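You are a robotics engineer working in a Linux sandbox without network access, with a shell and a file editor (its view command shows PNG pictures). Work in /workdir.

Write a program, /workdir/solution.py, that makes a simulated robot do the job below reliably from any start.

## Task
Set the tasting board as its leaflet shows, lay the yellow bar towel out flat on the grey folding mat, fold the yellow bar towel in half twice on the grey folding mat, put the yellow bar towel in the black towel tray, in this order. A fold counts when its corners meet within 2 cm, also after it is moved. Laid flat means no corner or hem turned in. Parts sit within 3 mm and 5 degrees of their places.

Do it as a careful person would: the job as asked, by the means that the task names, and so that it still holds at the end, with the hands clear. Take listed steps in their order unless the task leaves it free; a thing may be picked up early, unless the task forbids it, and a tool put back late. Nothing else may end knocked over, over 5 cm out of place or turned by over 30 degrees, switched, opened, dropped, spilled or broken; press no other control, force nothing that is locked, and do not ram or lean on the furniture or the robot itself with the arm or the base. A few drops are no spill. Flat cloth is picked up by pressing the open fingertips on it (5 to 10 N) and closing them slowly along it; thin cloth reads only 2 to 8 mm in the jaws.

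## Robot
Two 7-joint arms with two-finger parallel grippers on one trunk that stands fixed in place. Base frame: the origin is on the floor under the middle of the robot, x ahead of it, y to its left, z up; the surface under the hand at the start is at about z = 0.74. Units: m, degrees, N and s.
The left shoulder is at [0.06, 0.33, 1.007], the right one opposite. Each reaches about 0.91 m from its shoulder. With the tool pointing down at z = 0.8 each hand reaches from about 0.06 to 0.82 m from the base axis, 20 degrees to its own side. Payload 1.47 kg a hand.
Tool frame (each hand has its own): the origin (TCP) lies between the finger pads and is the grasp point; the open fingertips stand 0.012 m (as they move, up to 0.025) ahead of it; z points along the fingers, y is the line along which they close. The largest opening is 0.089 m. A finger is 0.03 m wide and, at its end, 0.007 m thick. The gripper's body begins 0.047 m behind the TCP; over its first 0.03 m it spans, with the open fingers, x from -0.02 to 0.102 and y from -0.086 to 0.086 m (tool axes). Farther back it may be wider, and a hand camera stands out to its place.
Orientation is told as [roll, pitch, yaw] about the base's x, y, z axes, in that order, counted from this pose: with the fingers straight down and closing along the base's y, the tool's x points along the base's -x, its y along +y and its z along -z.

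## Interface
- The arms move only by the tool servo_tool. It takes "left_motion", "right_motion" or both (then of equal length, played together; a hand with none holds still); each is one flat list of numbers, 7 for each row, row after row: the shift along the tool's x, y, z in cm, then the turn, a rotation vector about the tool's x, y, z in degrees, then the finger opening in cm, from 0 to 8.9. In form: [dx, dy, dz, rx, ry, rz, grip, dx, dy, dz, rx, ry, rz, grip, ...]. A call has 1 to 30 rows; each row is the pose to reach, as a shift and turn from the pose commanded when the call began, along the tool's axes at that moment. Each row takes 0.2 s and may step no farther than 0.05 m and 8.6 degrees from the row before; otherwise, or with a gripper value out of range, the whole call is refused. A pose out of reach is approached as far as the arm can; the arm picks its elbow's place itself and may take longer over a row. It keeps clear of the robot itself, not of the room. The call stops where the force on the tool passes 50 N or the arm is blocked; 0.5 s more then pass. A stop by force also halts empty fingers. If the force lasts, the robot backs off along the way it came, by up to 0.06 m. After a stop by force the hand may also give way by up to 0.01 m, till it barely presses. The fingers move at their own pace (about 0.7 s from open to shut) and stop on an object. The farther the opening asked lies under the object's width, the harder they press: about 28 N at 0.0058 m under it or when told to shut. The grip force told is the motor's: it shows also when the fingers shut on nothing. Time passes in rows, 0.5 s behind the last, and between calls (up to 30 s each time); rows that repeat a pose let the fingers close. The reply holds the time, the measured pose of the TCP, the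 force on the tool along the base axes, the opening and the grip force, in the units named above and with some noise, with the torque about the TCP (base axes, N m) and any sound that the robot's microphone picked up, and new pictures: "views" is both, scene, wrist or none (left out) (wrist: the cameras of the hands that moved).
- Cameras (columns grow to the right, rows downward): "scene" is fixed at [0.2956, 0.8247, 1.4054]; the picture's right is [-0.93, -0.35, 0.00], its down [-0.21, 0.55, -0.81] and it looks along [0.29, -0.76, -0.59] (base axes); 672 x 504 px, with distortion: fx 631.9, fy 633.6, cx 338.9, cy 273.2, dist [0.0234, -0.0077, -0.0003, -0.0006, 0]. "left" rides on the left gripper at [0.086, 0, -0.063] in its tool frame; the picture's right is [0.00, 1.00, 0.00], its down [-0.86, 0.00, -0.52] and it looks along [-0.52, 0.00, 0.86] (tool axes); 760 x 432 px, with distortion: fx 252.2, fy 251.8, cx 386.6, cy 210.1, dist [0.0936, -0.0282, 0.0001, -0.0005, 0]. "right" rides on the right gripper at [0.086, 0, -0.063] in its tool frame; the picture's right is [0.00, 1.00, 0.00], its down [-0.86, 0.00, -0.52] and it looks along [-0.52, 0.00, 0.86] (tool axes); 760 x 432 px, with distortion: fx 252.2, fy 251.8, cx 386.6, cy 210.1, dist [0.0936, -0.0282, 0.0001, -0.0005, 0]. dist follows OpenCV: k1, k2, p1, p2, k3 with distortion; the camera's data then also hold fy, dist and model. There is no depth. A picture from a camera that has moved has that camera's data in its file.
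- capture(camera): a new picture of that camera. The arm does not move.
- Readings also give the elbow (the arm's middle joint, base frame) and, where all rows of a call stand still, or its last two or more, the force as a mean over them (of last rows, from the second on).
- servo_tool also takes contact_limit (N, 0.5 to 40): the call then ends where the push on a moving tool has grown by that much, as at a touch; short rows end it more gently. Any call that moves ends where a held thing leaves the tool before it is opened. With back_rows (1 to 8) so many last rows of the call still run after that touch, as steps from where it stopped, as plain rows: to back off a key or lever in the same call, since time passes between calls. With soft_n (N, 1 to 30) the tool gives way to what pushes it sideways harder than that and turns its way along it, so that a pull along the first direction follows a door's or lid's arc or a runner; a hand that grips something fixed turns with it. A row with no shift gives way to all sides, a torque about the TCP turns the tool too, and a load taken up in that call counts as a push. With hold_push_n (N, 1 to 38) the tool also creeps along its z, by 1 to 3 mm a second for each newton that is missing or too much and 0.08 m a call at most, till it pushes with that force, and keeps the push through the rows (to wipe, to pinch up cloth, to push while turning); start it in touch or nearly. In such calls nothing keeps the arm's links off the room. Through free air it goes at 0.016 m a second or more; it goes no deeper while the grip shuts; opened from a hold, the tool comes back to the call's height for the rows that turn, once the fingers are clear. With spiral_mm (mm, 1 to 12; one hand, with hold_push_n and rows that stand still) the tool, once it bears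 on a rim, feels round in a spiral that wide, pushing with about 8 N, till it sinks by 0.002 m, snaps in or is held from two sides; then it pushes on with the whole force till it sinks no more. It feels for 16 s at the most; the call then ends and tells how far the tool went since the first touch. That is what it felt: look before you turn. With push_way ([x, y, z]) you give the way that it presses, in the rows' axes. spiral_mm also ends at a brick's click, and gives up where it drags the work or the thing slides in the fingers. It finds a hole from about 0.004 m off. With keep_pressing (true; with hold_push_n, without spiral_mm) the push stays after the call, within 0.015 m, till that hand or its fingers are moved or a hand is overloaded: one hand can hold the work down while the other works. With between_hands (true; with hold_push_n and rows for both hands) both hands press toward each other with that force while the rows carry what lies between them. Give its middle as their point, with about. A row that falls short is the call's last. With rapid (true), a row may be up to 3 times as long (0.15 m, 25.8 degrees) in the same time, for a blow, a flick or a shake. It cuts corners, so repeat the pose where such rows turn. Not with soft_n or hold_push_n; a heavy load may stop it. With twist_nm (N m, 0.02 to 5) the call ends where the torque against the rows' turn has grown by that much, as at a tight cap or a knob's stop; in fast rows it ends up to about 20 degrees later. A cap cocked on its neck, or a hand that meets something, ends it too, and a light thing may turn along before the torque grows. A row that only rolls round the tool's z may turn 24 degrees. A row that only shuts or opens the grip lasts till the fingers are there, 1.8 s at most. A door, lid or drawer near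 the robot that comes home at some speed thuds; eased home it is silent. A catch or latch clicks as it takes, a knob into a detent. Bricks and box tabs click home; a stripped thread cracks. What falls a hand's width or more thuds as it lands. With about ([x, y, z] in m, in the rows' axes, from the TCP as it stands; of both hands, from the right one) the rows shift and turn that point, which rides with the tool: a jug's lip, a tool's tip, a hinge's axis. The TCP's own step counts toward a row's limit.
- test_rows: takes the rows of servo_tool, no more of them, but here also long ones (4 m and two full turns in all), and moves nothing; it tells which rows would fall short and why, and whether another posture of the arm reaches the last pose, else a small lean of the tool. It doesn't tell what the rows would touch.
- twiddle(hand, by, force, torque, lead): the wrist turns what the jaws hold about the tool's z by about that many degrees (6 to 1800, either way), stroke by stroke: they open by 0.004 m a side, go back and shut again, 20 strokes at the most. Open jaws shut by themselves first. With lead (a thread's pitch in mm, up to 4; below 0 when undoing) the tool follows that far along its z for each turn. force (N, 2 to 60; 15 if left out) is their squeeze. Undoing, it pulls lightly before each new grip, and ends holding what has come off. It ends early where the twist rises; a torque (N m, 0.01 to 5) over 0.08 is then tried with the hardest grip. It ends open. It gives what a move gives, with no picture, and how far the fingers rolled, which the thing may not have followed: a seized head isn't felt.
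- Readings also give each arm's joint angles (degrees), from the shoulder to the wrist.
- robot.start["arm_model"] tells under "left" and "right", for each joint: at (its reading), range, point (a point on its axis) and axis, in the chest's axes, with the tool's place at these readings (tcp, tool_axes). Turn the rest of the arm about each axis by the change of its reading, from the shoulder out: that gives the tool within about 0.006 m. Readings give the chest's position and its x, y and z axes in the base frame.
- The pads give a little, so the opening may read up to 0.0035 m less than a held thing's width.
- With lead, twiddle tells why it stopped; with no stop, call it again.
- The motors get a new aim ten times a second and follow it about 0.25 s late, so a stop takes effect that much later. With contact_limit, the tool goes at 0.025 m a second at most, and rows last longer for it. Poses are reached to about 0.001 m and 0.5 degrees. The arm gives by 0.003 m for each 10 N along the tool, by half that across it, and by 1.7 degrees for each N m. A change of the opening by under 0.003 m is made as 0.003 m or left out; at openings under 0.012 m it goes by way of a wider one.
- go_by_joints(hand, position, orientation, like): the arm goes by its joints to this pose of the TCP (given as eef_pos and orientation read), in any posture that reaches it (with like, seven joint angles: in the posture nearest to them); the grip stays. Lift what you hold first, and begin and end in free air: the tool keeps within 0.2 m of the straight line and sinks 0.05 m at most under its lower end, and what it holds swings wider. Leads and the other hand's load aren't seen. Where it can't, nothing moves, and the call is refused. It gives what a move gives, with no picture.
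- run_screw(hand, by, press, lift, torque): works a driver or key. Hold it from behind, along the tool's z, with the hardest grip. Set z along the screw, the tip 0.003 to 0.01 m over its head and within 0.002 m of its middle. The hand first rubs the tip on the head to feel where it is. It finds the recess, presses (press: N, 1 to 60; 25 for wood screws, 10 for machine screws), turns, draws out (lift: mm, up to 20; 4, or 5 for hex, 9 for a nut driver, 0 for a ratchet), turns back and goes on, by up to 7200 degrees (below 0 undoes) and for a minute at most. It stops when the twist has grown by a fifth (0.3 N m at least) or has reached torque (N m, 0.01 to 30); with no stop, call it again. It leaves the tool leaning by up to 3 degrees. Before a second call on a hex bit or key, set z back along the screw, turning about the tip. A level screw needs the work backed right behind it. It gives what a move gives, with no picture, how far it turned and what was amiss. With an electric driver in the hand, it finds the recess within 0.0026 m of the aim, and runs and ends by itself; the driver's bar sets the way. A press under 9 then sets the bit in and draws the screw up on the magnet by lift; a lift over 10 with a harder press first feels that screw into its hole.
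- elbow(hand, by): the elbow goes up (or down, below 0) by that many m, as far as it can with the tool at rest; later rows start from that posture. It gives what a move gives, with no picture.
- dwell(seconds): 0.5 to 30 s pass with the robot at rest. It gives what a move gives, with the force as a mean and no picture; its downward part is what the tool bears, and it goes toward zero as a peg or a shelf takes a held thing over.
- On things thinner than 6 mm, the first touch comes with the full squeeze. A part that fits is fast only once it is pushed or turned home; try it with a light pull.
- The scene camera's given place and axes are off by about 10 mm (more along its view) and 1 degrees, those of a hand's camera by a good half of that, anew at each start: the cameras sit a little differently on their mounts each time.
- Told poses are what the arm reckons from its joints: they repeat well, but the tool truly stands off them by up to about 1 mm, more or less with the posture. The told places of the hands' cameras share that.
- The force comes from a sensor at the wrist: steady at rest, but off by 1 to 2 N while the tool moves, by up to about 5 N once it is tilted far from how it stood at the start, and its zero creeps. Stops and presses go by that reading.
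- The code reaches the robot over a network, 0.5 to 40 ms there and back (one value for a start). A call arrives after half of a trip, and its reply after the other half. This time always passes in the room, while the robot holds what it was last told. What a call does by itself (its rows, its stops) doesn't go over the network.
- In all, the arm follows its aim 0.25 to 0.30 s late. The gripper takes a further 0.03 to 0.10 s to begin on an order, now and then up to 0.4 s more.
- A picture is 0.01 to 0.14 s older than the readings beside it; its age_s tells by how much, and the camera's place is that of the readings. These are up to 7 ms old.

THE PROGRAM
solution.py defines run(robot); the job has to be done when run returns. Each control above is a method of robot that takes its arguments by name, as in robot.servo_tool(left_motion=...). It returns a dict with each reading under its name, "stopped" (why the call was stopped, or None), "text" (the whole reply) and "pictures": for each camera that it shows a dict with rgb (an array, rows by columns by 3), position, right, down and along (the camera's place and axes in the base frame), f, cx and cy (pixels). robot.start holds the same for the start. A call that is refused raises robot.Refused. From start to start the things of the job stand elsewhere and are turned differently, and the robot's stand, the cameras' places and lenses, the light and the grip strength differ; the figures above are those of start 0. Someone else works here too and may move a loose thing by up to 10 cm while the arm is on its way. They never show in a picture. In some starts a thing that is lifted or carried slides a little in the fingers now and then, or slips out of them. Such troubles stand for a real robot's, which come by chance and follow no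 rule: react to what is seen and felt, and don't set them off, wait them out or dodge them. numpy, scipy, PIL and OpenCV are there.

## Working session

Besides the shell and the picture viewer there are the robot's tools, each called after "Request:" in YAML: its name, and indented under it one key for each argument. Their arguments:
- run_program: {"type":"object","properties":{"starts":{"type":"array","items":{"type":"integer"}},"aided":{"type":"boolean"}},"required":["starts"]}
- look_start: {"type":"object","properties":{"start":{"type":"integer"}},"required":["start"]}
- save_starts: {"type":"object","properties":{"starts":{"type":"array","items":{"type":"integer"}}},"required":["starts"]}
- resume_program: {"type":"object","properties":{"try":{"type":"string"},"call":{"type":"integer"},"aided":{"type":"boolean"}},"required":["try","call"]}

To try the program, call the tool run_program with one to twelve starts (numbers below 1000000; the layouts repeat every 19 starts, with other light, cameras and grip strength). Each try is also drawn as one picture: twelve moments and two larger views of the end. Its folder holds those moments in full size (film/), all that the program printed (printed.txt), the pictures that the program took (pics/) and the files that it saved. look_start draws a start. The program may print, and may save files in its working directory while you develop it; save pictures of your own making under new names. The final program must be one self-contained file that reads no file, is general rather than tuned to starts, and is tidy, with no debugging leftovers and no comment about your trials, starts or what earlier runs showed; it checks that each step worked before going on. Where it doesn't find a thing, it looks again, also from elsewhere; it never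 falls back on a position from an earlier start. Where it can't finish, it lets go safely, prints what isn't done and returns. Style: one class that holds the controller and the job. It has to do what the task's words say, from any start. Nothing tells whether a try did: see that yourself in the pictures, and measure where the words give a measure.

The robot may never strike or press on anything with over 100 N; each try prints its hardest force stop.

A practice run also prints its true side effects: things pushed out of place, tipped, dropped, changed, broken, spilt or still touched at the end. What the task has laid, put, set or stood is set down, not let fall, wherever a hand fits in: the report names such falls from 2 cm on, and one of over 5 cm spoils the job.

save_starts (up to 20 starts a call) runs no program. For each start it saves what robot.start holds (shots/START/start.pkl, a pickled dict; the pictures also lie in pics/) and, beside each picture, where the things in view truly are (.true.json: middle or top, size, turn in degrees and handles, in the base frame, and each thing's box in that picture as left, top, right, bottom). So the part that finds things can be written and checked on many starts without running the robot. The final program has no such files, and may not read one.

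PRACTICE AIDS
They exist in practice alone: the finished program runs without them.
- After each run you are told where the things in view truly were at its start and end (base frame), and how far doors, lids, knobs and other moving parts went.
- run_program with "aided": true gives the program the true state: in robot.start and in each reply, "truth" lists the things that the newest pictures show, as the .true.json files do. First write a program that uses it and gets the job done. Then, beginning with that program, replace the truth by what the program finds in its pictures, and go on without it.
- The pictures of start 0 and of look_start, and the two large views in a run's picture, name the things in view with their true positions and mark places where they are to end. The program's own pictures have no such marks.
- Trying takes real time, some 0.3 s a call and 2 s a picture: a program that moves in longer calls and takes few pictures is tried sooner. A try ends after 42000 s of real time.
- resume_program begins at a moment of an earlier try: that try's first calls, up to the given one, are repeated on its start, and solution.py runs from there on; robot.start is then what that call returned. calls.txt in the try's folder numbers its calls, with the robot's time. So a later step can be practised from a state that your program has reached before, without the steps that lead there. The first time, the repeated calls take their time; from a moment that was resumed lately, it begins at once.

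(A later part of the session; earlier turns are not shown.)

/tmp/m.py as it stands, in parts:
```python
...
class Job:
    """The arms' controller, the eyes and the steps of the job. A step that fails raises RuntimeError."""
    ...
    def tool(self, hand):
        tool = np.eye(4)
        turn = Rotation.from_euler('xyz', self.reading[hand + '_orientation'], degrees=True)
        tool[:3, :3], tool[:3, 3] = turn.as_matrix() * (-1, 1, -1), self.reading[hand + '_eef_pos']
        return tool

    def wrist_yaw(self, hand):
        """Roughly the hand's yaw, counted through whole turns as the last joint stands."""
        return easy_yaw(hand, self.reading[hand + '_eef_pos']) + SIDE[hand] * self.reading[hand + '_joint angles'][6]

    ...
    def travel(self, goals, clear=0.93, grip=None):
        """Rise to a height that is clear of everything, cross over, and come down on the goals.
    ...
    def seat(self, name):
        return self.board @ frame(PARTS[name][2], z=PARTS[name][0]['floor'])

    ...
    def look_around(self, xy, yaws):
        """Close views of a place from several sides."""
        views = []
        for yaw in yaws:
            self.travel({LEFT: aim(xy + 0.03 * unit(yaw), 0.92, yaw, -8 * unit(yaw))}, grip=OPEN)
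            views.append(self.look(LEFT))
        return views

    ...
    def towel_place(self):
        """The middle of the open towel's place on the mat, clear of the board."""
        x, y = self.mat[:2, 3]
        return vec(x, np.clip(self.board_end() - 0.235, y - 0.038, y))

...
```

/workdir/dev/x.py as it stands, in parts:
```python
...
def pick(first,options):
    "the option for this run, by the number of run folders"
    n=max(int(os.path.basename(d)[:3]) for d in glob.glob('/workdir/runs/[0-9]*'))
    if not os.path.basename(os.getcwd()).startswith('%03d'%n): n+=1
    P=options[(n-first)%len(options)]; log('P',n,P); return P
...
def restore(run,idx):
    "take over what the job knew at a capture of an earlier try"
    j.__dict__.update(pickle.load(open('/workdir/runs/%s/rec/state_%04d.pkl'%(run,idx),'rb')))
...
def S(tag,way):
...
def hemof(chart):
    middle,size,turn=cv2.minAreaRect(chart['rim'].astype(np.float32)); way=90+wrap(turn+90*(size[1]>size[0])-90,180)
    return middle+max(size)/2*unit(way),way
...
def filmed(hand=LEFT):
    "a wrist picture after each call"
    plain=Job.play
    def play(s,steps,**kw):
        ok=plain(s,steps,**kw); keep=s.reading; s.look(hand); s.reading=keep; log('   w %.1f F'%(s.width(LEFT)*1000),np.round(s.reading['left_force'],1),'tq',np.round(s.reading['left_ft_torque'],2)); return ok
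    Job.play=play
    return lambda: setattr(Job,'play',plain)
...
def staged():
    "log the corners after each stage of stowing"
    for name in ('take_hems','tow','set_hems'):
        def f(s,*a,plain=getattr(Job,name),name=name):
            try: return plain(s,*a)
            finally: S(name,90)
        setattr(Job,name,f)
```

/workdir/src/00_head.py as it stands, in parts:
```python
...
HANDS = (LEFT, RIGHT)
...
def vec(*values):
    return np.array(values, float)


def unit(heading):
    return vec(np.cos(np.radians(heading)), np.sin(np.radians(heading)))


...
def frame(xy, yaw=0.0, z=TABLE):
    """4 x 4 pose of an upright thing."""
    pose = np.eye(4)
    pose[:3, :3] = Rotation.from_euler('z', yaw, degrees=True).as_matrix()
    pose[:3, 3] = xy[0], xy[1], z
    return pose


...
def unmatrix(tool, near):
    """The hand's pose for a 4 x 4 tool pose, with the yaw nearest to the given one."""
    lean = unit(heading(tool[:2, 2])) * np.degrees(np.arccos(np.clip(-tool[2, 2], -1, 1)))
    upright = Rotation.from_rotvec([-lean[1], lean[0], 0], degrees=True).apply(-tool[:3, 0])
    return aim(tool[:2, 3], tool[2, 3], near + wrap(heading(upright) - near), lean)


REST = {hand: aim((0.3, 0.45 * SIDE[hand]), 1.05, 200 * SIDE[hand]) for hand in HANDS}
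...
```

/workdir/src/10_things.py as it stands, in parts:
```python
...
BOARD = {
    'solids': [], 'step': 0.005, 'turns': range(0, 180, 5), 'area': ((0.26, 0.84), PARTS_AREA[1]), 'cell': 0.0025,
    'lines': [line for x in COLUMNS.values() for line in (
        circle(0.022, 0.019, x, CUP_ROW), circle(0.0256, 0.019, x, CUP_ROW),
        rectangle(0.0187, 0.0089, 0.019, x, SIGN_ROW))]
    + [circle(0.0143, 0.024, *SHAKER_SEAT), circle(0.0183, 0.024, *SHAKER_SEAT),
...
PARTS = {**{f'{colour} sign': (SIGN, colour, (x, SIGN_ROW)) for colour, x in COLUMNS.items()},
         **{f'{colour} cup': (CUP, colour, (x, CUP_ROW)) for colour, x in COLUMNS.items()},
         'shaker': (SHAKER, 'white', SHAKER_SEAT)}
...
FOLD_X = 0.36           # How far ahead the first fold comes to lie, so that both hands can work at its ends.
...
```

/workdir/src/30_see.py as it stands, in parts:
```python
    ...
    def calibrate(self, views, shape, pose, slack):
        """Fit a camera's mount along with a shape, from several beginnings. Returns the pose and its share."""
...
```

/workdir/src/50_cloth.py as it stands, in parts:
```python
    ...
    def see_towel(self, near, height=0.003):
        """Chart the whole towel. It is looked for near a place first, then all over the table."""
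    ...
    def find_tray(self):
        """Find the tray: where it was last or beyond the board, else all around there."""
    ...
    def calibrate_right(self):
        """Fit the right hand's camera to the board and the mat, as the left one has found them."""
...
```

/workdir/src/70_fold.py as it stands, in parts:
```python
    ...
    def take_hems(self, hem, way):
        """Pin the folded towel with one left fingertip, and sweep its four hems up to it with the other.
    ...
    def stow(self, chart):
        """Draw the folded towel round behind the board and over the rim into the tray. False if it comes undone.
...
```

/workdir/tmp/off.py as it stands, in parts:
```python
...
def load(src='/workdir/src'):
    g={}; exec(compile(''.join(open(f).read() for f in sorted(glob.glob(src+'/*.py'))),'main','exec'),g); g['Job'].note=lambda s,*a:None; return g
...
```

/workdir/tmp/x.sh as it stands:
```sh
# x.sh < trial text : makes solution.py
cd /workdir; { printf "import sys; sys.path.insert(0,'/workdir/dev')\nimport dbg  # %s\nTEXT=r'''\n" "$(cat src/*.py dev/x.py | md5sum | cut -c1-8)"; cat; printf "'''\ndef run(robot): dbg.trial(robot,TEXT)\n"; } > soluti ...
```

```bash
cd /workdir && cat src/40_board.py
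```

```text
    # ------------------------------------------------------------------ the tasting board

    def seat(self, name):
        return self.board @ frame(PARTS[name][2], z=PARTS[name][0]['floor'])

    def seated(self, name):
        """Whether the part was last seen standing in its place."""
        if not self.stands(name):
            return False
        offset = np.linalg.inv(self.seat(name)) @ self.parts[name]
        square = PARTS[name][0] is not SIGN or abs(wrap(heading(offset[:2, 0]), 180)) < 4
        return square and norm(offset[:3, 3]) < 0.0028

    def stands(self, name):
        """Whether the part was last seen standing on the table or on the floor of its seat."""
        return name in self.parts and self.parts[name][2, 2] > 1 - 1e-9

    def others(self, name=None):
        """Shapes and poses of all parts but the named one."""
        things = [(PARTS[other][0], pose) for other, pose in self.parts.items() if other != name]
        if self.held and self.held[0] != name:
            things.append((PARTS[self.held[0]][0], self.tool(LEFT) @ self.held[1]))
        return things

    def fit_part(self, views, name, pose, slide=0, hiders=()):
        """Fit an upright part near a pose. A sign is tried at several places along its plate, and turns."""
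        shape = PARTS[name][0]
        slack = 0.005, 0.005, 0, 0, 0, 8 * (shape is SIGN)
        best = self.fit(views, shape, pose, slack, slide=slide, hiders=hiders)
        for along, turn in ((0.004, 0), (-0.004, 0), (0, 9), (0, -9), (0.008, 0), (-0.008, 0)):
            if shape is SIGN and best[1] < 0.8:
                other = self.fit(views, shape, pose @ frame((along, 0), turn, 0), slack, slide=slide, hiders=hiders)
                best = max(best, other, key=lambda fit: fit[1])
        return best

    def fit_board(self, views, slide=0):
        """Bring the board's pose up to date; False if it isn't where it was."""
        pose, share = self.fit(views, BOARD, self.board, (0.01, 0.01, 0, 0, 0, 3), slide=slide, hiders=self.others())
        if share > 0.6:
            self.board = pose
        return share > 0.6

    def look_around(self, xy, yaws):
        """Close views of a place from several sides."""
        views = []
        for yaw in yaws:
            self.travel({LEFT: aim(xy + 0.03 * unit(yaw), 0.92, yaw, -8 * unit(yaw))}, grip=OPEN)
            views.append(self.look(LEFT))
        return views

    def find_board(self, views):
        """Find the board. The first time, it also serves to calibrate the left hand's camera."""
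        slack, fits, mount = (0.02, 0.02, 0, 0, 0, 5), [], self.mount[LEFT]
        poses = [pose for pose, _ in self.candidates(views, BOARD, None, 4)] + [self.board] * (self.board is not None)
        for pose, flip in itertools.product(poses, (0, 180)):
            turned = pose @ frame((0, 0), flip, 0)
            fits.append(self.fit(views, BOARD, turned, slack, slide=10, calibrate=self.board is None))
            self.mount[LEFT] = mount
        pose, share = max(fits, key=lambda fit: fit[1], default=(None, 0))
        if share > 0.3 and self.board is None:
            pose, share = self.calibrate(views + self.look_around(pose[:2, 3], (270, 180, 90)), BOARD, pose, slack)
        if share < (0.65 if self.board is None else 0.42):
            return False
        self.board = pose
        return True

    def find_part(self, views, name):
        """The pose of a part that stands in its seat or on the table, or None."""
        shape, colour, _ = PARTS[name]
        if self.coloured(views, name, self.seat(name)):
            pose, share = self.fit_part(views, name, self.seat(name))
            if share > 0.48:
                return pose
        for pose, score in self.candidates(views, shape, colour, 4):
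            pose, share = self.fit_part(views, name, pose)
            if share > 0.42 and share * score > 0.22 and self.coloured(views, name, pose):
                return pose
        return None

    def coloured(self, views, name, pose):
        """Whether what stands at a pose has the part's colour."""
        shape, colour, _ = PARTS[name]
        points = carry(pose, np.vstack([spots for _, _, spots in shape['clues'][:2]]))

        def amount(kind):
            return sum(self.sample(view[kind] * view['free'], self.project(view, points)).sum() for view in views)
        rivals = max(amount(other) for other in COLUMNS if other != colour)
        return amount(colour) > max(0.4 * rivals, 0.05 * amount('free'))

    def survey(self, wanted):
        """Find the board and the parts from above; look from other places too while a wanted one is missing."""
        views = []
        for shift, height in (((0, 0), 1.06), ((0.08, -0.1), 1.04), ((-0.04, 0.05), 1.02), ((0.15, 0), 1.08)):
            views = views[-2:]
            for *xy, yaw in ((0.38, 0.19, 90), (0.45, 0.12, 180), (0.45, 0.38, 180), (0.38, 0.40, 270)):
                self.travel({LEFT: aim(vec(*xy) + shift, height, yaw)}, grip=None if self.held else OPEN)
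                views.append(self.look(LEFT))
            if not self.find_board(views):
                continue
            found = {name: self.find_part(views, name) for name in PARTS if not (self.held and self.held[0] == name)}
            self.parts = {name: pose for name, pose in found.items() if pose is not None}
            for name in [name for name in found if name not in self.parts]:
                pose, share = self.search(views, name, PARTS_AREA)
                self.note('search', name, share, pose[:3, 3], pose[:3, 2])
                if share > 0.42:
                    self.parts[name] = pose
            if self.mat is None:
                self.mat = self.find_flat(views, MAT, 0.55)
            if self.mat is not None and all(name in self.parts for name in wanted):
                return views
        missing = [name for name in wanted if name not in self.parts] + ['board or the mat']
        raise RuntimeError(f'cannot find the {missing[0]}')

    def grips(self, name):
        """The ways to take a part as it stands or lies: tool pose in the part's frame, width, and a bonus."""
        shape, down = PARTS[name][0], -self.parts[name][2, :3]
        if down[2] < -0.8:
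            height = shape['hold'] + tip_length(shape['width'])
            return [(matrix(aim((0, 0), height, turn)), shape['width'], 0)
                    for turn in range(0, 360, 180 if shape is SIGN else 10)]
        grips = []
        for (height, width), side, lean in itertools.product(shape['waists'], (1, -1), (0, -25)):
            y = side * np.cross(down, (0, 0, 1))
            if shape is SIGN:
                y, width = (vec(side, 0, 0), width) if abs(down[0]) < 0.7 else (vec(0, side, 0), shape['width'])
            y /= norm(y)
            z = np.cross(np.cross(y, down), y)
            z /= norm(z)
            grip = np.eye(4)
            grip[:3, :3] = np.c_[np.cross(y, z), y, z] @ Rotation.from_euler('y', lean, degrees=True).as_matrix()
            depth = shape['depth'] + 0.015 * np.sin(np.radians(lean))
            grip[:3, 3] = (0, 0, height) + depth * z - tip_length(width) * grip[:3, 2]
            best = height == shape['waists'][0][0] and grip[2, 0] > 0
            if best or not lean:
                grips.append((grip, width, 0.002 * best - lean * 2e-4))
        return grips

    def room(self, name, tool, opening):
        """The least gap between the open hand and the things around a part, and which thing that is."""
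        things = {'board': carry(self.board, BOARD['clues'][0][2])}
        for other in self.parts.keys() - {name}:
            solids = [solid[::1 + len(solid) // 32] for solid in PARTS[other][0]['solids']]
            things[other] = carry(self.parts[other], np.vstack([np.vstack(s + s[:, None]) / 2 for s in solids]))
        tip = tip_length(opening)
        boxes = ((-0.015, 0.015, opening / 2 + 0.012, tip), (-0.02, 0.02, opening / 2 + 0.035, tip - 0.05),
                 (0, 0.102, 0.04, -0.047))
        gaps = []
        for other, points in things.items():
            x, y, z = carry(np.linalg.inv(tool), points).T
            gaps += [(np.max([low - x, x - high, abs(y) - half, z - end], 0).min(), other)
                     for low, high, half, end in boxes]
        return min(gaps)

    def choose_grip(self, name, skip=0):
        """The roomiest grip within reach (or a later one): pose in the part's frame, width, gap and nearest thing."""
        ranked = []
        for grip, width, bonus in self.grips(name):
            middle = easy_yaw(LEFT, self.parts[name][:2, 3])
            pose = unmatrix(self.parts[name] @ grip, middle)
            gap, nearest = self.room(name, matrix(pose), width + PLAY)
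            worth = min(gap, 0.015) + bonus * (gap > 0.003) - abs(pose[3] - middle) * 2e-5
            ranked.append((worth, pose, grip, width, gap, nearest))
        ranked.sort(key=lambda entry: -entry[0])
        ranked = (ranked * 3)[skip % 3:][:len(ranked)]
        for last in (False, True):
            for _, pose, *choice in ranked:
                if self.reaches(LEFT, aim(pose, 0.93, pose[3]), pose):
                    return choice
            if not last:
                self.untangle(LEFT, ranked[0][1][3])
        return ranked[0][2:]

    def close_on(self, name, grip, width, short=0.004):
        """Feel down to a grip, which may end that much short, and shut. Returns whether the part is held."""
        goal = unmatrix(self.parts[name] @ grip, self.told[LEFT][3])
        if self.feel(LEFT, goal, 3, pace=0.005):
            self.go(LEFT, self.shifted(LEFT, up=0.0007 + tip_length(width) - tip_length(width + PLAY)))
        if norm(self.pose(LEFT)[:3] - goal[:3]) < short:
            self.play({LEFT: [(self.told[LEFT], w) for w in (max(width + 0.004, 0.013), *[max(width - 0.008, 0)] * 3)]})
            if -0.0045 < self.width(LEFT) - width < 0.004:
                in_hand = np.linalg.inv(self.tool(LEFT)) @ self.parts.pop(name)
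                in_hand[1, 3] = 0
                self.held = name, in_hand
                return True
        self.go(LEFT, grip=width + PLAY, rest=3)
        return False

    def take_part(self, name):
        """Take a standing part by its top; False if it was gone or the fingers missed it."""
        def above(z, turn=0):
            pose = unmatrix(self.parts[name] @ grip, yaw)
            return aim(pose, z, pose[3] + turn)

        shape = PARTS[name][0]
        grip, width, _, _ = self.choose_grip(name)
        middle = easy_yaw(LEFT, self.parts[name][:2, 3])
        yaw = unmatrix(self.parts[name] @ grip, middle)[3]
        self.travel({LEFT: above(0.88, 50 * np.sign(middle - yaw) * (shape is SIGN))}, clear=0.9, grip=OPEN)
        views = []
        for last in (False, True):
            views.append(self.look(LEFT))
            pose, share = self.fit_part(views, name, self.parts[name], slide=0 if last else 5)
            self.note('take', name, share, (pose - self.parts[name])[:2, 3] * 1000)
            if share < 0.45 or not self.coloured(views[-1:], name, pose):
                return False
            self.parts[name] = pose
            if not last:
                self.go(LEFT, above(0.875), grip=width + PLAY, rest=2)
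                self.go(LEFT, above(pose[2, 3] + shape['height'] + 0.036), rest=1)
        self.go(LEFT, above(self.pose(LEFT)[2]))
        return self.close_on(name, grip, width)

    def take_fallen(self, name, attempt):
        """Take a part that lies or leans, after clearing away a part that is in the way."""
        shape = PARTS[name][0]
        xy = carry(self.parts[name], (0, 0, shape['height'] / 2))[:2]
        views = self.look_around(xy, easy_yaw(LEFT, xy) + vec(110, 0, -110) + 25 * (attempt % 3 - 1))
        pose, share = self.search(views, name, np.c_[xy - 0.07, xy + 0.07])
        self.note('fallen', name, share, pose[:3, 3], pose[:3, 2])
        if share < 0.4:
            return False
        self.parts[name] = pose
        grip, width, gap, nearest = self.choose_grip(name, attempt)
        self.note('grip', width, gap, nearest, unmatrix(pose @ grip, 180))
        if gap < 0.001 and self.stands(nearest):
            if self.take_part(nearest):
                self.put_aside()
            return False
        behind = unmatrix(pose @ grip @ frame((0, 0), z=-0.05), easy_yaw(LEFT, xy))
        self.travel({LEFT: behind}, grip=width + PLAY)
        return self.close_on(name, grip, width, short=shape['depth'] + 0.002)

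    def put_aside(self):
        """Put the held part on a free spot of the mat: standing if the grip allows it, else lying ready for that."""
        name, in_hand = self.held
        shape = PARTS[name][0]
        tilt = np.degrees(np.arctan2(in_hand[0, 2], -in_hand[2, 2]))
        stand = -30 < tilt < 74
        lean = tilt if stand else np.clip(tilt - 90 * np.sign(tilt), -25, 65)
        yaw = 150 if tilt > -30 else -30
        around = np.vstack([carry(self.board, BOARD['clues'][0][2])] + [pose[:3, 3] for pose in self.parts.values()])
        spots = sorted((vec(x, y) for x in (0.36, 0.42, 0.48) for y in np.arange(-0.06, -0.25, -0.02)),
                       key=lambda spot: norm(spot - SHOULDER[LEFT]))
        spot = max(spots, key=lambda spot: min(norm(around[:, :2] - spot, axis=1).min(), 0.14,
                                               norm(around[:, :2] - spot - 0.15 * unit(150), axis=1).min() + 0.04))
        down = aim(spot, 0, yaw, -lean * unit(yaw))
        down[:2] += spot - carry(matrix(down) @ in_hand, (0, 0, shape['height']))[:2]
        down[2] = TABLE - carry(matrix(down) @ in_hand, np.vstack(shape['solids']))[:, 2].min()
        self.note('aside', name, tilt, down)
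        if self.travel({LEFT: down + (0, 0, 0.025, 0, 0, 0)}) or self.width(LEFT) > self.grip[LEFT] + 0.003:
            self.feel(LEFT, aim(self.told[LEFT], down[2] - 0.01, yaw, self.told[LEFT][4:]), 2.5, pace=0.003)
            pose = self.tool(LEFT) @ in_hand
            self.parts[name] = frame(pose[:2, 3], heading(pose[:2, 0])) if stand else pose
            self.go(LEFT, grip=max(self.width(LEFT) + PLAY, 0.07), rest=4)
            self.go(LEFT, unmatrix(self.tool(LEFT) @ frame((0, 0), z=-0.06), yaw), pace=0.02)
        self.held = None

    def check_held(self, view):
        """See how the part sits in the fingers now, as it may have slid down; False if it is no longer there."""
        name, in_hand = self.held
        shape = PARTS[name][0]
        if self.width(LEFT) < shape['width'] - 0.005:
            return False
        slack = 0.001, 0.001, 0.001, 0.5, 0.5, 0.5 * (shape is SIGN)
        fits = [self.fit([view], shape, frame((0, 0), z=-drop) @ view['tool'] @ in_hand, slack)
                for drop in np.arange(0, 0.02, 0.002)]
        pose, _ = max([(fits[0][0], fits[0][1] + 0.1)] + fits, key=lambda fit: fit[1])
        self.note('held', name, _, (np.linalg.inv(view['tool']) @ pose - in_hand)[:3, 3] * 1000)
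        self.held = name, np.linalg.inv(view['tool']) @ pose
        return True

    def seat_yaw(self, name):
        """The hand's yaw at a part's place: its fingers close across the board."""
        middle = easy_yaw(LEFT, self.seat(name)[:2, 3])
        return middle + wrap(heading(self.board[:2, 0]) - middle, 180)

    def over_seat(self, name, yaw, gap):
        """The hand's pose that holds the part upright with its foot that far over its seat."""
        in_hand = self.held[1]
        part = matrix(aim((0, 0), 0, yaw)) @ in_hand
        turn = heading(part[:2, 0]) - heading(self.board[:2, 0])
        if PARTS[name][0] is SIGN:
            turn -= wrap(turn, 180)
        return unmatrix(self.seat(name) @ frame((0, 0), turn, gap) @ np.linalg.inv(in_hand), yaw)

    def seat_part(self, name):
        """Carry the held part to its place and set it down there; False if it was lost or doesn't go in."""
        shape = PARTS[name][0]
        for _ in range(5):
            yaw = self.seat_yaw(name)
            over = self.over_seat(name, yaw, shape['rim'] + 0.012)
            far = norm(self.pose(LEFT)[:2] - over[:2]) > 0.006 or abs(self.pose(LEFT)[3] - over[3]) > 5
            self.travel({LEFT: over}, clear=self.over_seat(name, yaw, 0.092)[2] if far else 0)
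            view = self.look(LEFT)
            if not self.check_held(view):
                return False
            if not self.fit_board([view], slide=4):
                self.survey([])
                continue
            self.go(LEFT, self.over_seat(name, yaw, shape['rim'] + 0.004), pace=0.01, rest=1)
            self.go(LEFT, self.over_seat(name, yaw, shape['rim'] + 0.002))
            self.feel(LEFT, self.over_seat(name, yaw, -0.004), 2.5, pace=0.002)
            gap = self.pose(LEFT)[2] - self.over_seat(name, yaw, 0)[2]
            self.note('gap', name, gap * 1000, self.reading['left_force'])
            if gap < 0.45 * shape['rim']:
                self.go(LEFT, grip=shape['width'] + PLAY - 0.002, rest=3)
                self.held, self.parts[name] = None, self.seat(name)
                self.go(LEFT, self.shifted(LEFT, up=0.03), aim(self.told[LEFT], 0.885, self.told[LEFT][3]), pace=0.02)
                return True
        self.put_aside()
        return False

    def confirm(self, name):
        """Whether a close look shows the part standing in its place."""
        self.travel({LEFT: aim(self.seat(name)[:2, 3], 0.885, self.seat_yaw(name))}, clear=0.885, grip=OPEN)
        self.go(LEFT, rest=2)
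        view = self.look(LEFT)
        pose, share = self.fit_part([view], name, self.seat(name))
        self.note('set', name, share, (pose - self.seat(name))[:2, 3] * 1000)
        if share > 0.5 and self.fit_board([view]) and self.coloured([view], name, pose):
            self.parts[name] = pose
            return self.seated(name)
        return False

    def set_part(self, name):
        """Bring a part to its place. Returns whether it was not there yet."""
        misses = 0
        for turn in range(10):
            if name not in self.parts and not self.confirm(name) and name not in self.parts:
                self.survey([name])
            if self.seated(name) or norm((self.parts[name] - self.seat(name))[:3, 3]) < 0.015 and self.confirm(name):
                return turn > 0
            if not self.stands(name) or misses % 3 == 2:
                if self.take_fallen(name, misses):
                    self.put_aside()
                    misses = 0
                    continue
            elif self.take_part(name) and self.seat_part(name) and self.confirm(name):
                return True
            misses += 1
            self.held = None
            self.parts.pop(name, None)
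        raise RuntimeError(f'the {name} is not in its place')

    def set_board(self):
        """Put every part in its place, and look the board over till that needs no more handling."""
        for _ in range(4):
            self.survey([name for name in PARTS if not self.seated(name)])
            if not any([self.set_part(name) for name in PARTS]):
                return
        raise RuntimeError('not every part stays in its place')
```

```bash
cd /workdir && cat >> dev/x.py <<'E'
def known(board,turn,mat):
    j.board=frame(board,turn); j.mat=frame(mat,0); j.parts={n:j.seat(n) for n in PARTS}; j.travel(REST)
    j.calibrate(j.look_around(vec(*board),(270,180,90)),BOARD,j.board,np.zeros(6)); j.find_tray(); j.calibrate_right()
E
sh tmp/x.sh <<'E'
known((.52,.165),-94,(.47,-.25))
chart=j.see_towel(vec(FOLD_X + 0.07, j.towel_place()[1]),.01); S('before',90)
for k in range(3):
    hem,way=hemof(chart)
    stop=filmed()
    try: j.take_hems(hem,way); S('nip',90); break
    except RuntimeError as e: log(e); S('refused',90)
    stop()
    chart=j.see_towel(vec(FOLD_X + 0.07, j.towel_place()[1]),.01)
E
```

```text
(no output)
```

Request:
resume_program:
  try: "188_start551"
  call: 363
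  aided: true

```text
start 551: the program ran to its end; ended at 801 s after 72 calls; force stops 0; side effects: bar towel is still touched; picture: runs/190_start551/film.png
truly, at the start (base frame, m): tasting board middle [0.52, 0.165, 0.752], turned -94.0 degrees; orange tasting cup middle [0.397, 0.114, 0.766], turned 87.0 degrees; orange name sign middle [0.336, 0.132, 0.78], turned -95.0 degrees; green tasting cup middle [0.402, 0.278, 0.766], turned 32.0 degrees; green name sign middle [0.297, 0.345, 0.78], turned 101.0 degrees; purple tasting cup middle [0.405, 0.195, 0.766], turned 90.0 degrees; purple name sign middle [0.54, 0.342, 0.78], turned 102.0 degrees; cocoa shaker middle [0.329, 0.018, 0.769], turned 163.0 degrees; yellow bar towel middle [0.714, -0.174, 0.745], its own corners [[0.669, 0.013, 0.741], [0.736, -0.127, 0.743], [0.731, -0.258, 0.744], [0.666, -0.054, 0.742]], 44% lying open; grey folding mat top [0.47, -0.25, 0.74], turned 90.0 degrees; black towel tray inside top [0.72, 0.205, 0.744], turned 90.0 degrees; black towel tray middle [0.72, 0.205, 0.752], turned -90.0 degrees
truly, at the end (base frame, m): tasting board middle [0.52, 0.165, 0.752], turned -94.0 degrees; orange tasting cup middle [0.508, 0.255, 0.778], turned 43.0 degrees; orange name sign middle [0.564, 0.25, 0.789], turned -95.0 degrees; green tasting cup middle [0.504, 0.188, 0.778], turned -13.0 degrees; green name sign middle [0.559, 0.184, 0.789], turned 86.0 degrees; purple tasting cup middle [0.498, 0.123, 0.778], turned 12.0 degrees; purple name sign middle [0.554, 0.118, 0.789], turned 86.0 degrees; cocoa shaker middle [0.54, 0.057, 0.781], turned 74.0 degrees; yellow bar towel middle [0.423, -0.254, 0.755], its own corners [[0.484, -0.174, 0.786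], [0.475, -0.168, 0.782], [0.479, -0.168, 0.775], [0.474, -0.168, 0.768]], 22% lying open; grey folding mat top [0.47, -0.25, 0.74], turned 90.0 degrees; black towel tray inside top [0.72, 0.205, 0.744], turned 90.0 degrees; orange t-shirt middle [0.46, -0.655, 0.749], its own corners (two of the hem, then the upper outer ends) [[0.488, -0.639, 0.748], [0.566, -0.561, 0.755], [0.54, -0.879, 0.741], [0.561, -0.588, 0.748]], the middle of its top edge [0.584, -0.624, 0.742], 46% lying open
```

```bash
cd /workdir && cp tmp/final_v3.py solution.py; cut -c1-200 runs/190*/log.txt | grep -v " look "; grep " look " runs/190*/log.txt | cut -c1-14 | tr '\n' ' '
```

```text
  t711 calibrate 0.77 [  9.337  -3.593 -17.473   6.671   3.886   3.833]
  t734 calibrate 0.899 [ 2.383 -1.441 -3.116 -0.789 -1.219 -3.873]
#22 S before [ 487 -142  746] al [ 3  2 -4 -2] lat [ 0  3 -1 -1] z [10  8  3  1] max 10 w 88.7 88.7 F [0.1 0.3 0.7] tray [0, 0]
   w 54.7 F [0.  0.2 0.6] tq [-0.04 -0.01 -0.02]
   w 54.7 F [-0.1 -0.1  0.7] tq [ 0.   -0.02 -0.01]
   w 54.7 F [ 0.  -0.1  1.3] tq [-0.03  0.   -0.02]
   w 14.3 F [0.1 3.  8.9] tq [ 0.18  0.03 -0.03]
   w 9.9 F [ 0.1 -0.2  0.8] tq [ 0.    0.04 -0.03]
  t754 nip 9.9
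   w 9.9 F [ 0.1 -0.5  0.2] tq [ 0.03  0.02 -0.03]
  t756 hems [ 424.959 -143.001] 93.504 7.0 9.9
   w 8.5 F [ 0.  -0.5  0.6] tq [-0.01 -0.01 -0.02]
   w 50.0 F [0.3 0.4 0.7] tq [-0.11  0.05  0.  ]
   w 50.0 F [0.5 0.7 0.7] tq [-0.15  0.08  0.01]
   w 50.0 F [0.4 0.3 0.8] tq [-0.11  0.06  0.  ]
   w 50.0 F [0.6 0.6 0.6] tq [-0.14  0.09  0.01]
   w 59.8 F [0.  0.  0.4] tq [-0.02  0.01 -0.02]
   w 59.8 F [0.1 0.1 0.7] tq [-0.04  0.01 -0.01]
   w 60.5 F [ 0.1 -0.1  1.5] tq [-0.03 -0.04 -0.02]
   w 60.5 F [-0.1  1.5  4.2] tq [-0.05 -0.08  0.  ]
   w 59.8 F [-0.1  0.   0.3] tq [-0.02 -0.01 -0.01]
the layers of the towel are not caught cleanly
#56 S refused [ 485 -159  745] al [ 4  3 -3 -3] lat [ 0  4 -3 -2] z [8 8 3 1] max 11 w 59.8 54.7 F [-0.1  0.   0.3] tray [0, 0]
   w 54.7 F [0.1 0.1 0.6] tq [-0.03  0.02 -0.02]
   w 54.7 F [ 0.4 -0.1  0.1] tq [ 0.    0.06 -0.02]
   w 54.7 F [0.2 0.2 0.9] tq [-0.05  0.04 -0.02]
   w 11.9 F [-0.4  4.4  9.6] tq [ 0.17  0.13 -0.07]
   w 7.5 F [ 0.2 -0.8  1.2] tq [ 0.09  0.04 -0.03]
  t798 nip 7.5
   w 7.5 F [ 0.  -0.6  0.4] tq [ 0.11  0.01 -0.02]
  t801 hems [ 421.705 -161.02 ] 94.467 7.0 7.5
#72 S nip [ 478 -170  778] al [-4  2  2  2] lat [-6  3 -1  4] z [46 42 35 28] max 21 w 7.5 54.7 F [ 0.  -0.6  0.4] tray [0, 0]
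#3 look left [ #5 look left [ #7 look left [ #10 look left  #12 look right #14 look right #17 look right #19 look right #21 look right #24 look left  #25 look left  #27 look left  #29 look left  #31 look left  #33 look left  #35 look left  #37 look left  #39 look left  #41 look left  #43 look left  #45 look left  #47 look left  #49 look left  #51 look left  #53 look left  #55 look left  #58 look right #60 look left  #61 look left  #63 look left  #65 look left  #67 look left  #69 look left  #71 look left  
```

```bash
cd /workdir && cat > tmp/cr.py <<'E'
import sys,glob,pickle,cv2,numpy as np
d=glob.glob('runs/%s*'%sys.argv[1])[0]; x0,y0,x1,y1,z,n=map(int,sys.argv[2].split(',')); T=[]
for i in sys.argv[3:]:
    o=pickle.load(open(glob.glob(d+'/rec/%04d_cap*'%int(i))[0],'rb'))[2]['pictures']; im=list(o.values())[0]['rgb'][y0:y1,x0:x1,::-1]
    im=cv2.resize(im,None,fx=z,fy=z,interpolation=cv2.INTER_CUBIC); cv2.putText(im,i,(3,14),0,.5,(0,0,255),1); T.append(im)
while len(T)%n: T.append(T[0]*0)
cv2.imwrite('tmp/a.png',np.vstack([np.hstack(T[i:i+n]) for i in range(0,len(T),n)]))
E
python tmp/cr.py 190 290,190,490,340,2,4 29 31 33 35 65 67 69 71
```

```text
(no output)
```

View /workdir/tmp/a.png

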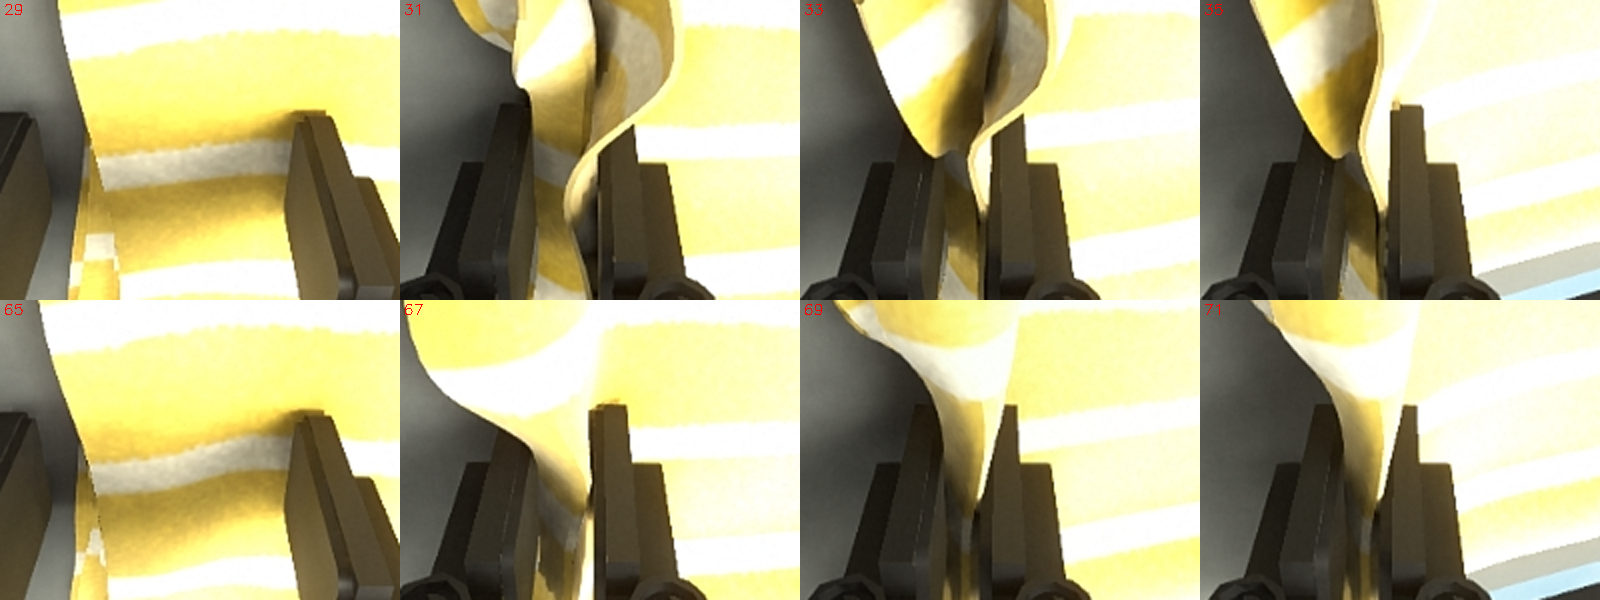

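```bash
cd /workdir && sh tmp/x.sh <<'E'
restore('190_start551',21); j.told={h:unmatrix(j.tool(h),j.wrist_yaw(h)) for h in HANDS}
off=pick(191,[.012,.02,.004])
plain=Job.take_hems
Job.take_hems=lambda s,hem,way: plain(s,hem+off*unit(way-90),way)
staged()
chart=j.see_towel(vec(FOLD_X + 0.07, j.towel_place()[1]),.01); S('before',90)
log(j.stow(chart)); S('end',90); j.travel(REST)
E
```

```text
(no output)
```

Request:
resume_program:
  try: "188_start551"
  call: 363
  aided: true

```text
start 551: the program ran to its end; ended at 773 s after 41 calls; force stops 0; side effects: none; picture: runs/191_start551/film.png
truly, at the start (base frame, m): tasting board middle [0.52, 0.165, 0.752], turned -94.0 degrees; orange tasting cup middle [0.397, 0.114, 0.766], turned 87.0 degrees; orange name sign middle [0.336, 0.132, 0.78], turned -95.0 degrees; green tasting cup middle [0.402, 0.278, 0.766], turned 32.0 degrees; green name sign middle [0.297, 0.345, 0.78], turned 101.0 degrees; purple tasting cup middle [0.405, 0.195, 0.766], turned 90.0 degrees; purple name sign middle [0.54, 0.342, 0.78], turned 102.0 degrees; cocoa shaker middle [0.329, 0.018, 0.769], turned 163.0 degrees; yellow bar towel middle [0.714, -0.174, 0.745], its own corners [[0.669, 0.013, 0.741], [0.736, -0.127, 0.743], [0.731, -0.258, 0.744], [0.666, -0.054, 0.742]], 44% lying open; grey folding mat top [0.47, -0.25, 0.74], turned 90.0 degrees; black towel tray inside top [0.72, 0.205, 0.744], turned 90.0 degrees; black towel tray middle [0.72, 0.205, 0.752], turned -90.0 degrees
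truly, at the end (base frame, m): tasting board middle [0.52, 0.165, 0.752], turned -94.0 degrees; orange tasting cup middle [0.508, 0.255, 0.778], turned 43.0 degrees; orange name sign middle [0.564, 0.25, 0.789], turned -95.0 degrees; green tasting cup middle [0.504, 0.188, 0.778], turned -13.0 degrees; green name sign middle [0.559, 0.184, 0.789], turned 86.0 degrees; purple tasting cup middle [0.498, 0.123, 0.778], turned 12.0 degrees; purple name sign middle [0.554, 0.118, 0.789], turned 86.0 degrees; cocoa shaker middle [0.54, 0.057, 0.781], turned 74.0 degrees; yellow bar towel middle [0.717, 0.218, 0.749], its own corners [[0.772, 0.325, 0.76], [0.767, 0.322, 0.757], [0.769, 0.319, 0.746], [0.769, 0.316, 0.745]], 26% lying open; grey folding mat top [0.47, -0.25, 0.74], turned 90.0 degrees; black towel tray inside top [0.72, 0.205, 0.744], turned 90.0 degrees; orange t-shirt middle [0.46, -0.655, 0.749], its own corners (two of the hem, then the upper outer ends) [[0.488, -0.639, 0.748], [0.566, -0.561, 0.755], [0.54, -0.879, 0.741], [0.561, -0.588, 0.748]], the middle of its top edge [0.584, -0.624, 0.742], 46% lying open; short post middle [0.575, 0.675, 0.779], turned 90.0 degrees
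```

Request:
resume_program:
  try: "188_start551"
  call: 363
  aided: true

```text
start 551: the program ran to its end; ended at 824 s after 66 calls; force stops 0; side effects: none; picture: runs/192_start551/film.png
truly, at the start (base frame, m): tasting board middle [0.52, 0.165, 0.752], turned -94.0 degrees; orange tasting cup middle [0.397, 0.114, 0.766], turned 87.0 degrees; orange name sign middle [0.336, 0.132, 0.78], turned -95.0 degrees; green tasting cup middle [0.402, 0.278, 0.766], turned 32.0 degrees; green name sign middle [0.297, 0.345, 0.78], turned 101.0 degrees; purple tasting cup middle [0.405, 0.195, 0.766], turned 90.0 degrees; purple name sign middle [0.54, 0.342, 0.78], turned 102.0 degrees; cocoa shaker middle [0.329, 0.018, 0.769], turned 163.0 degrees; yellow bar towel middle [0.714, -0.174, 0.745], its own corners [[0.669, 0.013, 0.741], [0.736, -0.127, 0.743], [0.731, -0.258, 0.744], [0.666, -0.054, 0.742]], 44% lying open; grey folding mat top [0.47, -0.25, 0.74], turned 90.0 degrees; black towel tray inside top [0.72, 0.205, 0.744], turned 90.0 degrees; black towel tray middle [0.72, 0.205, 0.752], turned -90.0 degrees
truly, at the end (base frame, m): tasting board middle [0.52, 0.165, 0.752], turned -94.0 degrees; orange tasting cup middle [0.508, 0.255, 0.778], turned 43.0 degrees; orange name sign middle [0.564, 0.25, 0.789], turned -95.0 degrees; green tasting cup middle [0.504, 0.188, 0.778], turned -13.0 degrees; green name sign middle [0.559, 0.184, 0.789], turned 86.0 degrees; purple tasting cup middle [0.498, 0.123, 0.778], turned 12.0 degrees; purple name sign middle [0.554, 0.118, 0.789], turned 86.0 degrees; cocoa shaker middle [0.54, 0.057, 0.781], turned 74.0 degrees; yellow bar towel middle [0.718, 0.218, 0.749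], its own corners [[0.777, 0.327, 0.752], [0.775, 0.321, 0.752], [0.776, 0.317, 0.746], [0.776, 0.315, 0.745]], 26% lying open; grey folding mat top [0.47, -0.25, 0.74], turned 90.0 degrees; black towel tray inside top [0.72, 0.206, 0.744], turned 90.0 degrees; orange t-shirt middle [0.46, -0.655, 0.749], its own corners (two of the hem, then the upper outer ends) [[0.488, -0.639, 0.748], [0.566, -0.561, 0.755], [0.54, -0.879, 0.741], [0.561, -0.588, 0.748]], the middle of its top edge [0.584, -0.624, 0.742], 46% lying open; short post middle [0.575, 0.675, 0.779], turned 90.0 degrees
```

Request:
resume_program:
  try: "188_start551"
  call: 363
  aided: true

```text
start 551: the program ran to its end; ended at 877 s after 92 calls; force stops 0; side effects: none; picture: runs/193_start551/film.png
truly, at the start (base frame, m): tasting board middle [0.52, 0.165, 0.752], turned -94.0 degrees; orange tasting cup middle [0.397, 0.114, 0.766], turned 87.0 degrees; orange name sign middle [0.336, 0.132, 0.78], turned -95.0 degrees; green tasting cup middle [0.402, 0.278, 0.766], turned 32.0 degrees; green name sign middle [0.297, 0.345, 0.78], turned 101.0 degrees; purple tasting cup middle [0.405, 0.195, 0.766], turned 90.0 degrees; purple name sign middle [0.54, 0.342, 0.78], turned 102.0 degrees; cocoa shaker middle [0.329, 0.018, 0.769], turned 163.0 degrees; yellow bar towel middle [0.714, -0.174, 0.745], its own corners [[0.669, 0.013, 0.741], [0.736, -0.127, 0.743], [0.731, -0.258, 0.744], [0.666, -0.054, 0.742]], 44% lying open; grey folding mat top [0.47, -0.25, 0.74], turned 90.0 degrees; black towel tray inside top [0.72, 0.205, 0.744], turned 90.0 degrees; black towel tray middle [0.72, 0.205, 0.752], turned -90.0 degrees
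truly, at the end (base frame, m): tasting board middle [0.52, 0.165, 0.752], turned -94.0 degrees; orange tasting cup middle [0.508, 0.255, 0.778], turned 43.0 degrees; orange name sign middle [0.564, 0.25, 0.789], turned -95.0 degrees; green tasting cup middle [0.504, 0.188, 0.778], turned -13.0 degrees; green name sign middle [0.559, 0.184, 0.789], turned 86.0 degrees; purple tasting cup middle [0.498, 0.123, 0.778], turned 12.0 degrees; purple name sign middle [0.554, 0.118, 0.789], turned 86.0 degrees; cocoa shaker middle [0.54, 0.057, 0.781], turned 74.0 degrees; yellow bar towel middle [0.72, 0.218, 0.749], its own corners [[0.784, 0.324, 0.747], [0.782, 0.318, 0.749], [0.787, 0.308, 0.745], [0.788, 0.301, 0.745]], 26% lying open; grey folding mat top [0.47, -0.25, 0.74], turned 90.0 degrees; black towel tray inside top [0.72, 0.205, 0.744], turned 90.0 degrees; orange t-shirt middle [0.46, -0.655, 0.749], its own corners (two of the hem, then the upper outer ends) [[0.488, -0.639, 0.748], [0.566, -0.561, 0.755], [0.54, -0.879, 0.741], [0.561, -0.588, 0.748]], the middle of its top edge [0.584, -0.624, 0.742], 46% lying open; short post middle [0.575, 0.675, 0.779], turned 90.0 degrees
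```

```bash
cd /workdir && cp tmp/final_v3.py solution.py; cat runs/19[123]*/log.txt | cut -c1-130 | grep -v " look "
```

```text
P 191 0.012
#3 S before [ 487 -142  746] al [ 3  2 -4 -2] lat [ 0  3 -1 -1] z [10  8  3  1] max 10 w 88.7 88.7 F [-0.4 -0.1  0.4] tray [0, 0]
  t697 in tray size [145.997 216.777] 292.6
  t716 nip 8.5
  t718 nip 7.1
  t720 hems [ 438.086 -143.216] 93.18 11.0 6.8
#15 S take_hems [ 481 -158  786] al [-3  3  5 -4] lat [-5  8  1 -2] z [66 55 36 26] max 40 w 6.8 54.7 F [ 0.2 -0.3  0.1] tray [0, 
  t735 towed 89.663 6.5
#19 S tow [768 353 794] al [ 0  4  2 -5] lat [-5  7  1 -1] z [73 65 44 34] max 39 w 6.5 54.7 F [ 0.1 -0.4  0.4] tray [0.72, 0.205]
#24 S set_hems [766 363 747] al [  8   9  -2 -14] lat [-3  3 -2  0] z [8 9 7 5] max 23 w 49.6 54.7 F [0.5 0.5 0.8] tray [0.72, 0.2
  t747 in tray size [145.865 192.502] 263.28
  t767 in tray size [142.691 211.586] 285.08
True
#40 S end [769 320 752] al [ 5  2 -2 -5] lat [-3  2  0  0] z [20 17  6  5] max 17 w 88.4 88.7 F [-0.8 -0.8  1.9] tray [0.72, 0.205
P 192 0.02
#3 S before [ 487 -142  746] al [ 3  2 -4 -2] lat [ 0  3 -1 -1] z [10  8  3  1] max 10 w 88.7 88.7 F [-0.2  0.1  0.5] tray [0, 0]
  t697 in tray size [145.997 216.777] 292.76
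  t715 nip 9.9
  t718 hems [ 446.086 -142.994] 93.18 7.0 9.9
#18 S set_hems [ 484 -133  746] al [ 5  1 -3 -4] lat [ 0  3 -2 -2] z [10  9  2  1] max 12 w 50.0 54.7 F [0.4 0.1 0.3] tray [0.72, 
#25 S take_hems [ 489 -157  746] al [ 5  1 -2 -4] lat [ 0  3 -2 -1] z [10  9  2  1] max 12 w 59.8 54.7 F [0.1 0.1 0.6] tray [0.72,
  t738 mishap the layers of the towel are not caught cleanly
  t747 in tray size [144.448 214.186] 289.8
  t766 nip 8.5
  t768 nip 7.5
  t770 hems [ 444.78 -160.08] 93.879 11.0 7.1
#40 S take_hems [ 486 -175  778] al [ 3  5 -4 -5] lat [-5  7 -2 -1] z [51 43 32 26] max 26 w 7.1 54.7 F [ 0.2 -0.5  0.2] tray [0.7
  t785 towed 89.849 6.5
#44 S tow [766 350 787] al [ 6  6 -6 -5] lat [-6  8 -2  1] z [62 53 40 32] max 32 w 6.5 54.7 F [ 0.4 -0.4  0.4] tray [0.72, 0.205]
#49 S set_hems [764 356 744] al [ 14   4  -6 -12] lat [-2  3 -1  0] z [1 4 5 5] max 25 w 50.3 54.7 F [0.4 0.4 0.7] tray [0.72, 0.2
  t798 in tray size [144.677 191.479] 257.36
  t818 in tray size [143.025 212.068] 287.32
True
#65 S end [776 320 749] al [ 7  1 -3 -5] lat [-1  1  0  0] z [12 12  6  5] max 13 w 88.7 88.7 F [-0.4 -0.8  2.1] tray [0.72, 0.206
P 193 0.004
#3 S before [ 487 -142  746] al [ 3  2 -4 -2] lat [ 0  3 -1 -1] z [10  8  3  1] max 10 w 88.7 88.7 F [-0.3  0.   0.4] tray [0, 0]
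  t697 in tray size [145.681 218.56 ] 292.8
  t716 nip 11.6
  t718 hems [ 429.681 -143.017] 93.302 7.0 11.6
#18 S set_hems [ 484 -139  745] al [ 4  2 -3 -4] lat [ 0  4 -2 -2] z [8 7 3 1] max 10 w 50.3 54.7 F [0.6 0.7 0.4] tray [0, 0]
#25 S take_hems [ 488 -164  746] al [ 4  2 -3 -4] lat [ 1  4 -2 -2] z [10  9  3  1] max 12 w 59.5 54.7 F [0.  0.1 0.5] tray [0, 0]
  t740 mishap the layers of the towel are not caught cleanly
  t748 in tray size [143.611 213.825] 290.12
  t767 nip 10.9
  t770 hems [ 426.8   -164.958] 92.911 7.0 10.5
#43 S set_hems [ 485 -150  744] al [ 7  2 -3 -7] lat [ 2  4 -2 -4] z [6 6 2 1] max 16 w 50.3 54.7 F [0.3 0.3 0.5] tray [0, 0]
#50 S take_hems [ 488 -175  744] al [ 8  2 -3 -7] lat [ 3  3 -2 -4] z [7 7 1 1] max 17 w 60.5 54.7 F [ 0.4 -0.1  0.3] tray [0, 0]
  t790 mishap the layers of the towel are not caught cleanly
  t799 in tray size [142.494 213.171] 288.68
  t816 nip 8.2
  t818 nip 8.2
  t819 nip 7.5
  t821 hems [ 425.452 -178.179] 94.086 15.0 7.5
#65 S take_hems [ 480 -182  767] al [ 7  0 -3 -5] lat [-2  4 -3 -1] z [41 30 23 14] max 29 w 7.5 54.7 F [ 0.2 -0.5  0.1] tray [0, 
  t837 towed 90.04 6.8
#69 S tow [782 355 778] al [ 12   8   2 -21] lat [-2  6 -1 -3] z [50 46 35 23] max 42 w 6.8 54.7 F [ 0.  -0.4 -0.2] tray [0.72, 0.
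#74 S set_hems [786 358 747] al [  9   8   1 -16] lat [-2  3 -2  0] z [ 1  5 10 13] max 27 w 49.6 54.7 F [0.7 0.6 0.8] tray [0.72,
  t849 in tray size [147.986 183.566] 255.64
  t871 in tray size [141.87  210.502] 285.92
True
#91 S end [785 313 746] al [ 11   5  -5 -12] lat [ 1  3 -2 -3] z [7 9 5 5] max 23 w 88.4 88.7 F [-0.3 -1.   1.8] tray [0.72, 0.205
```

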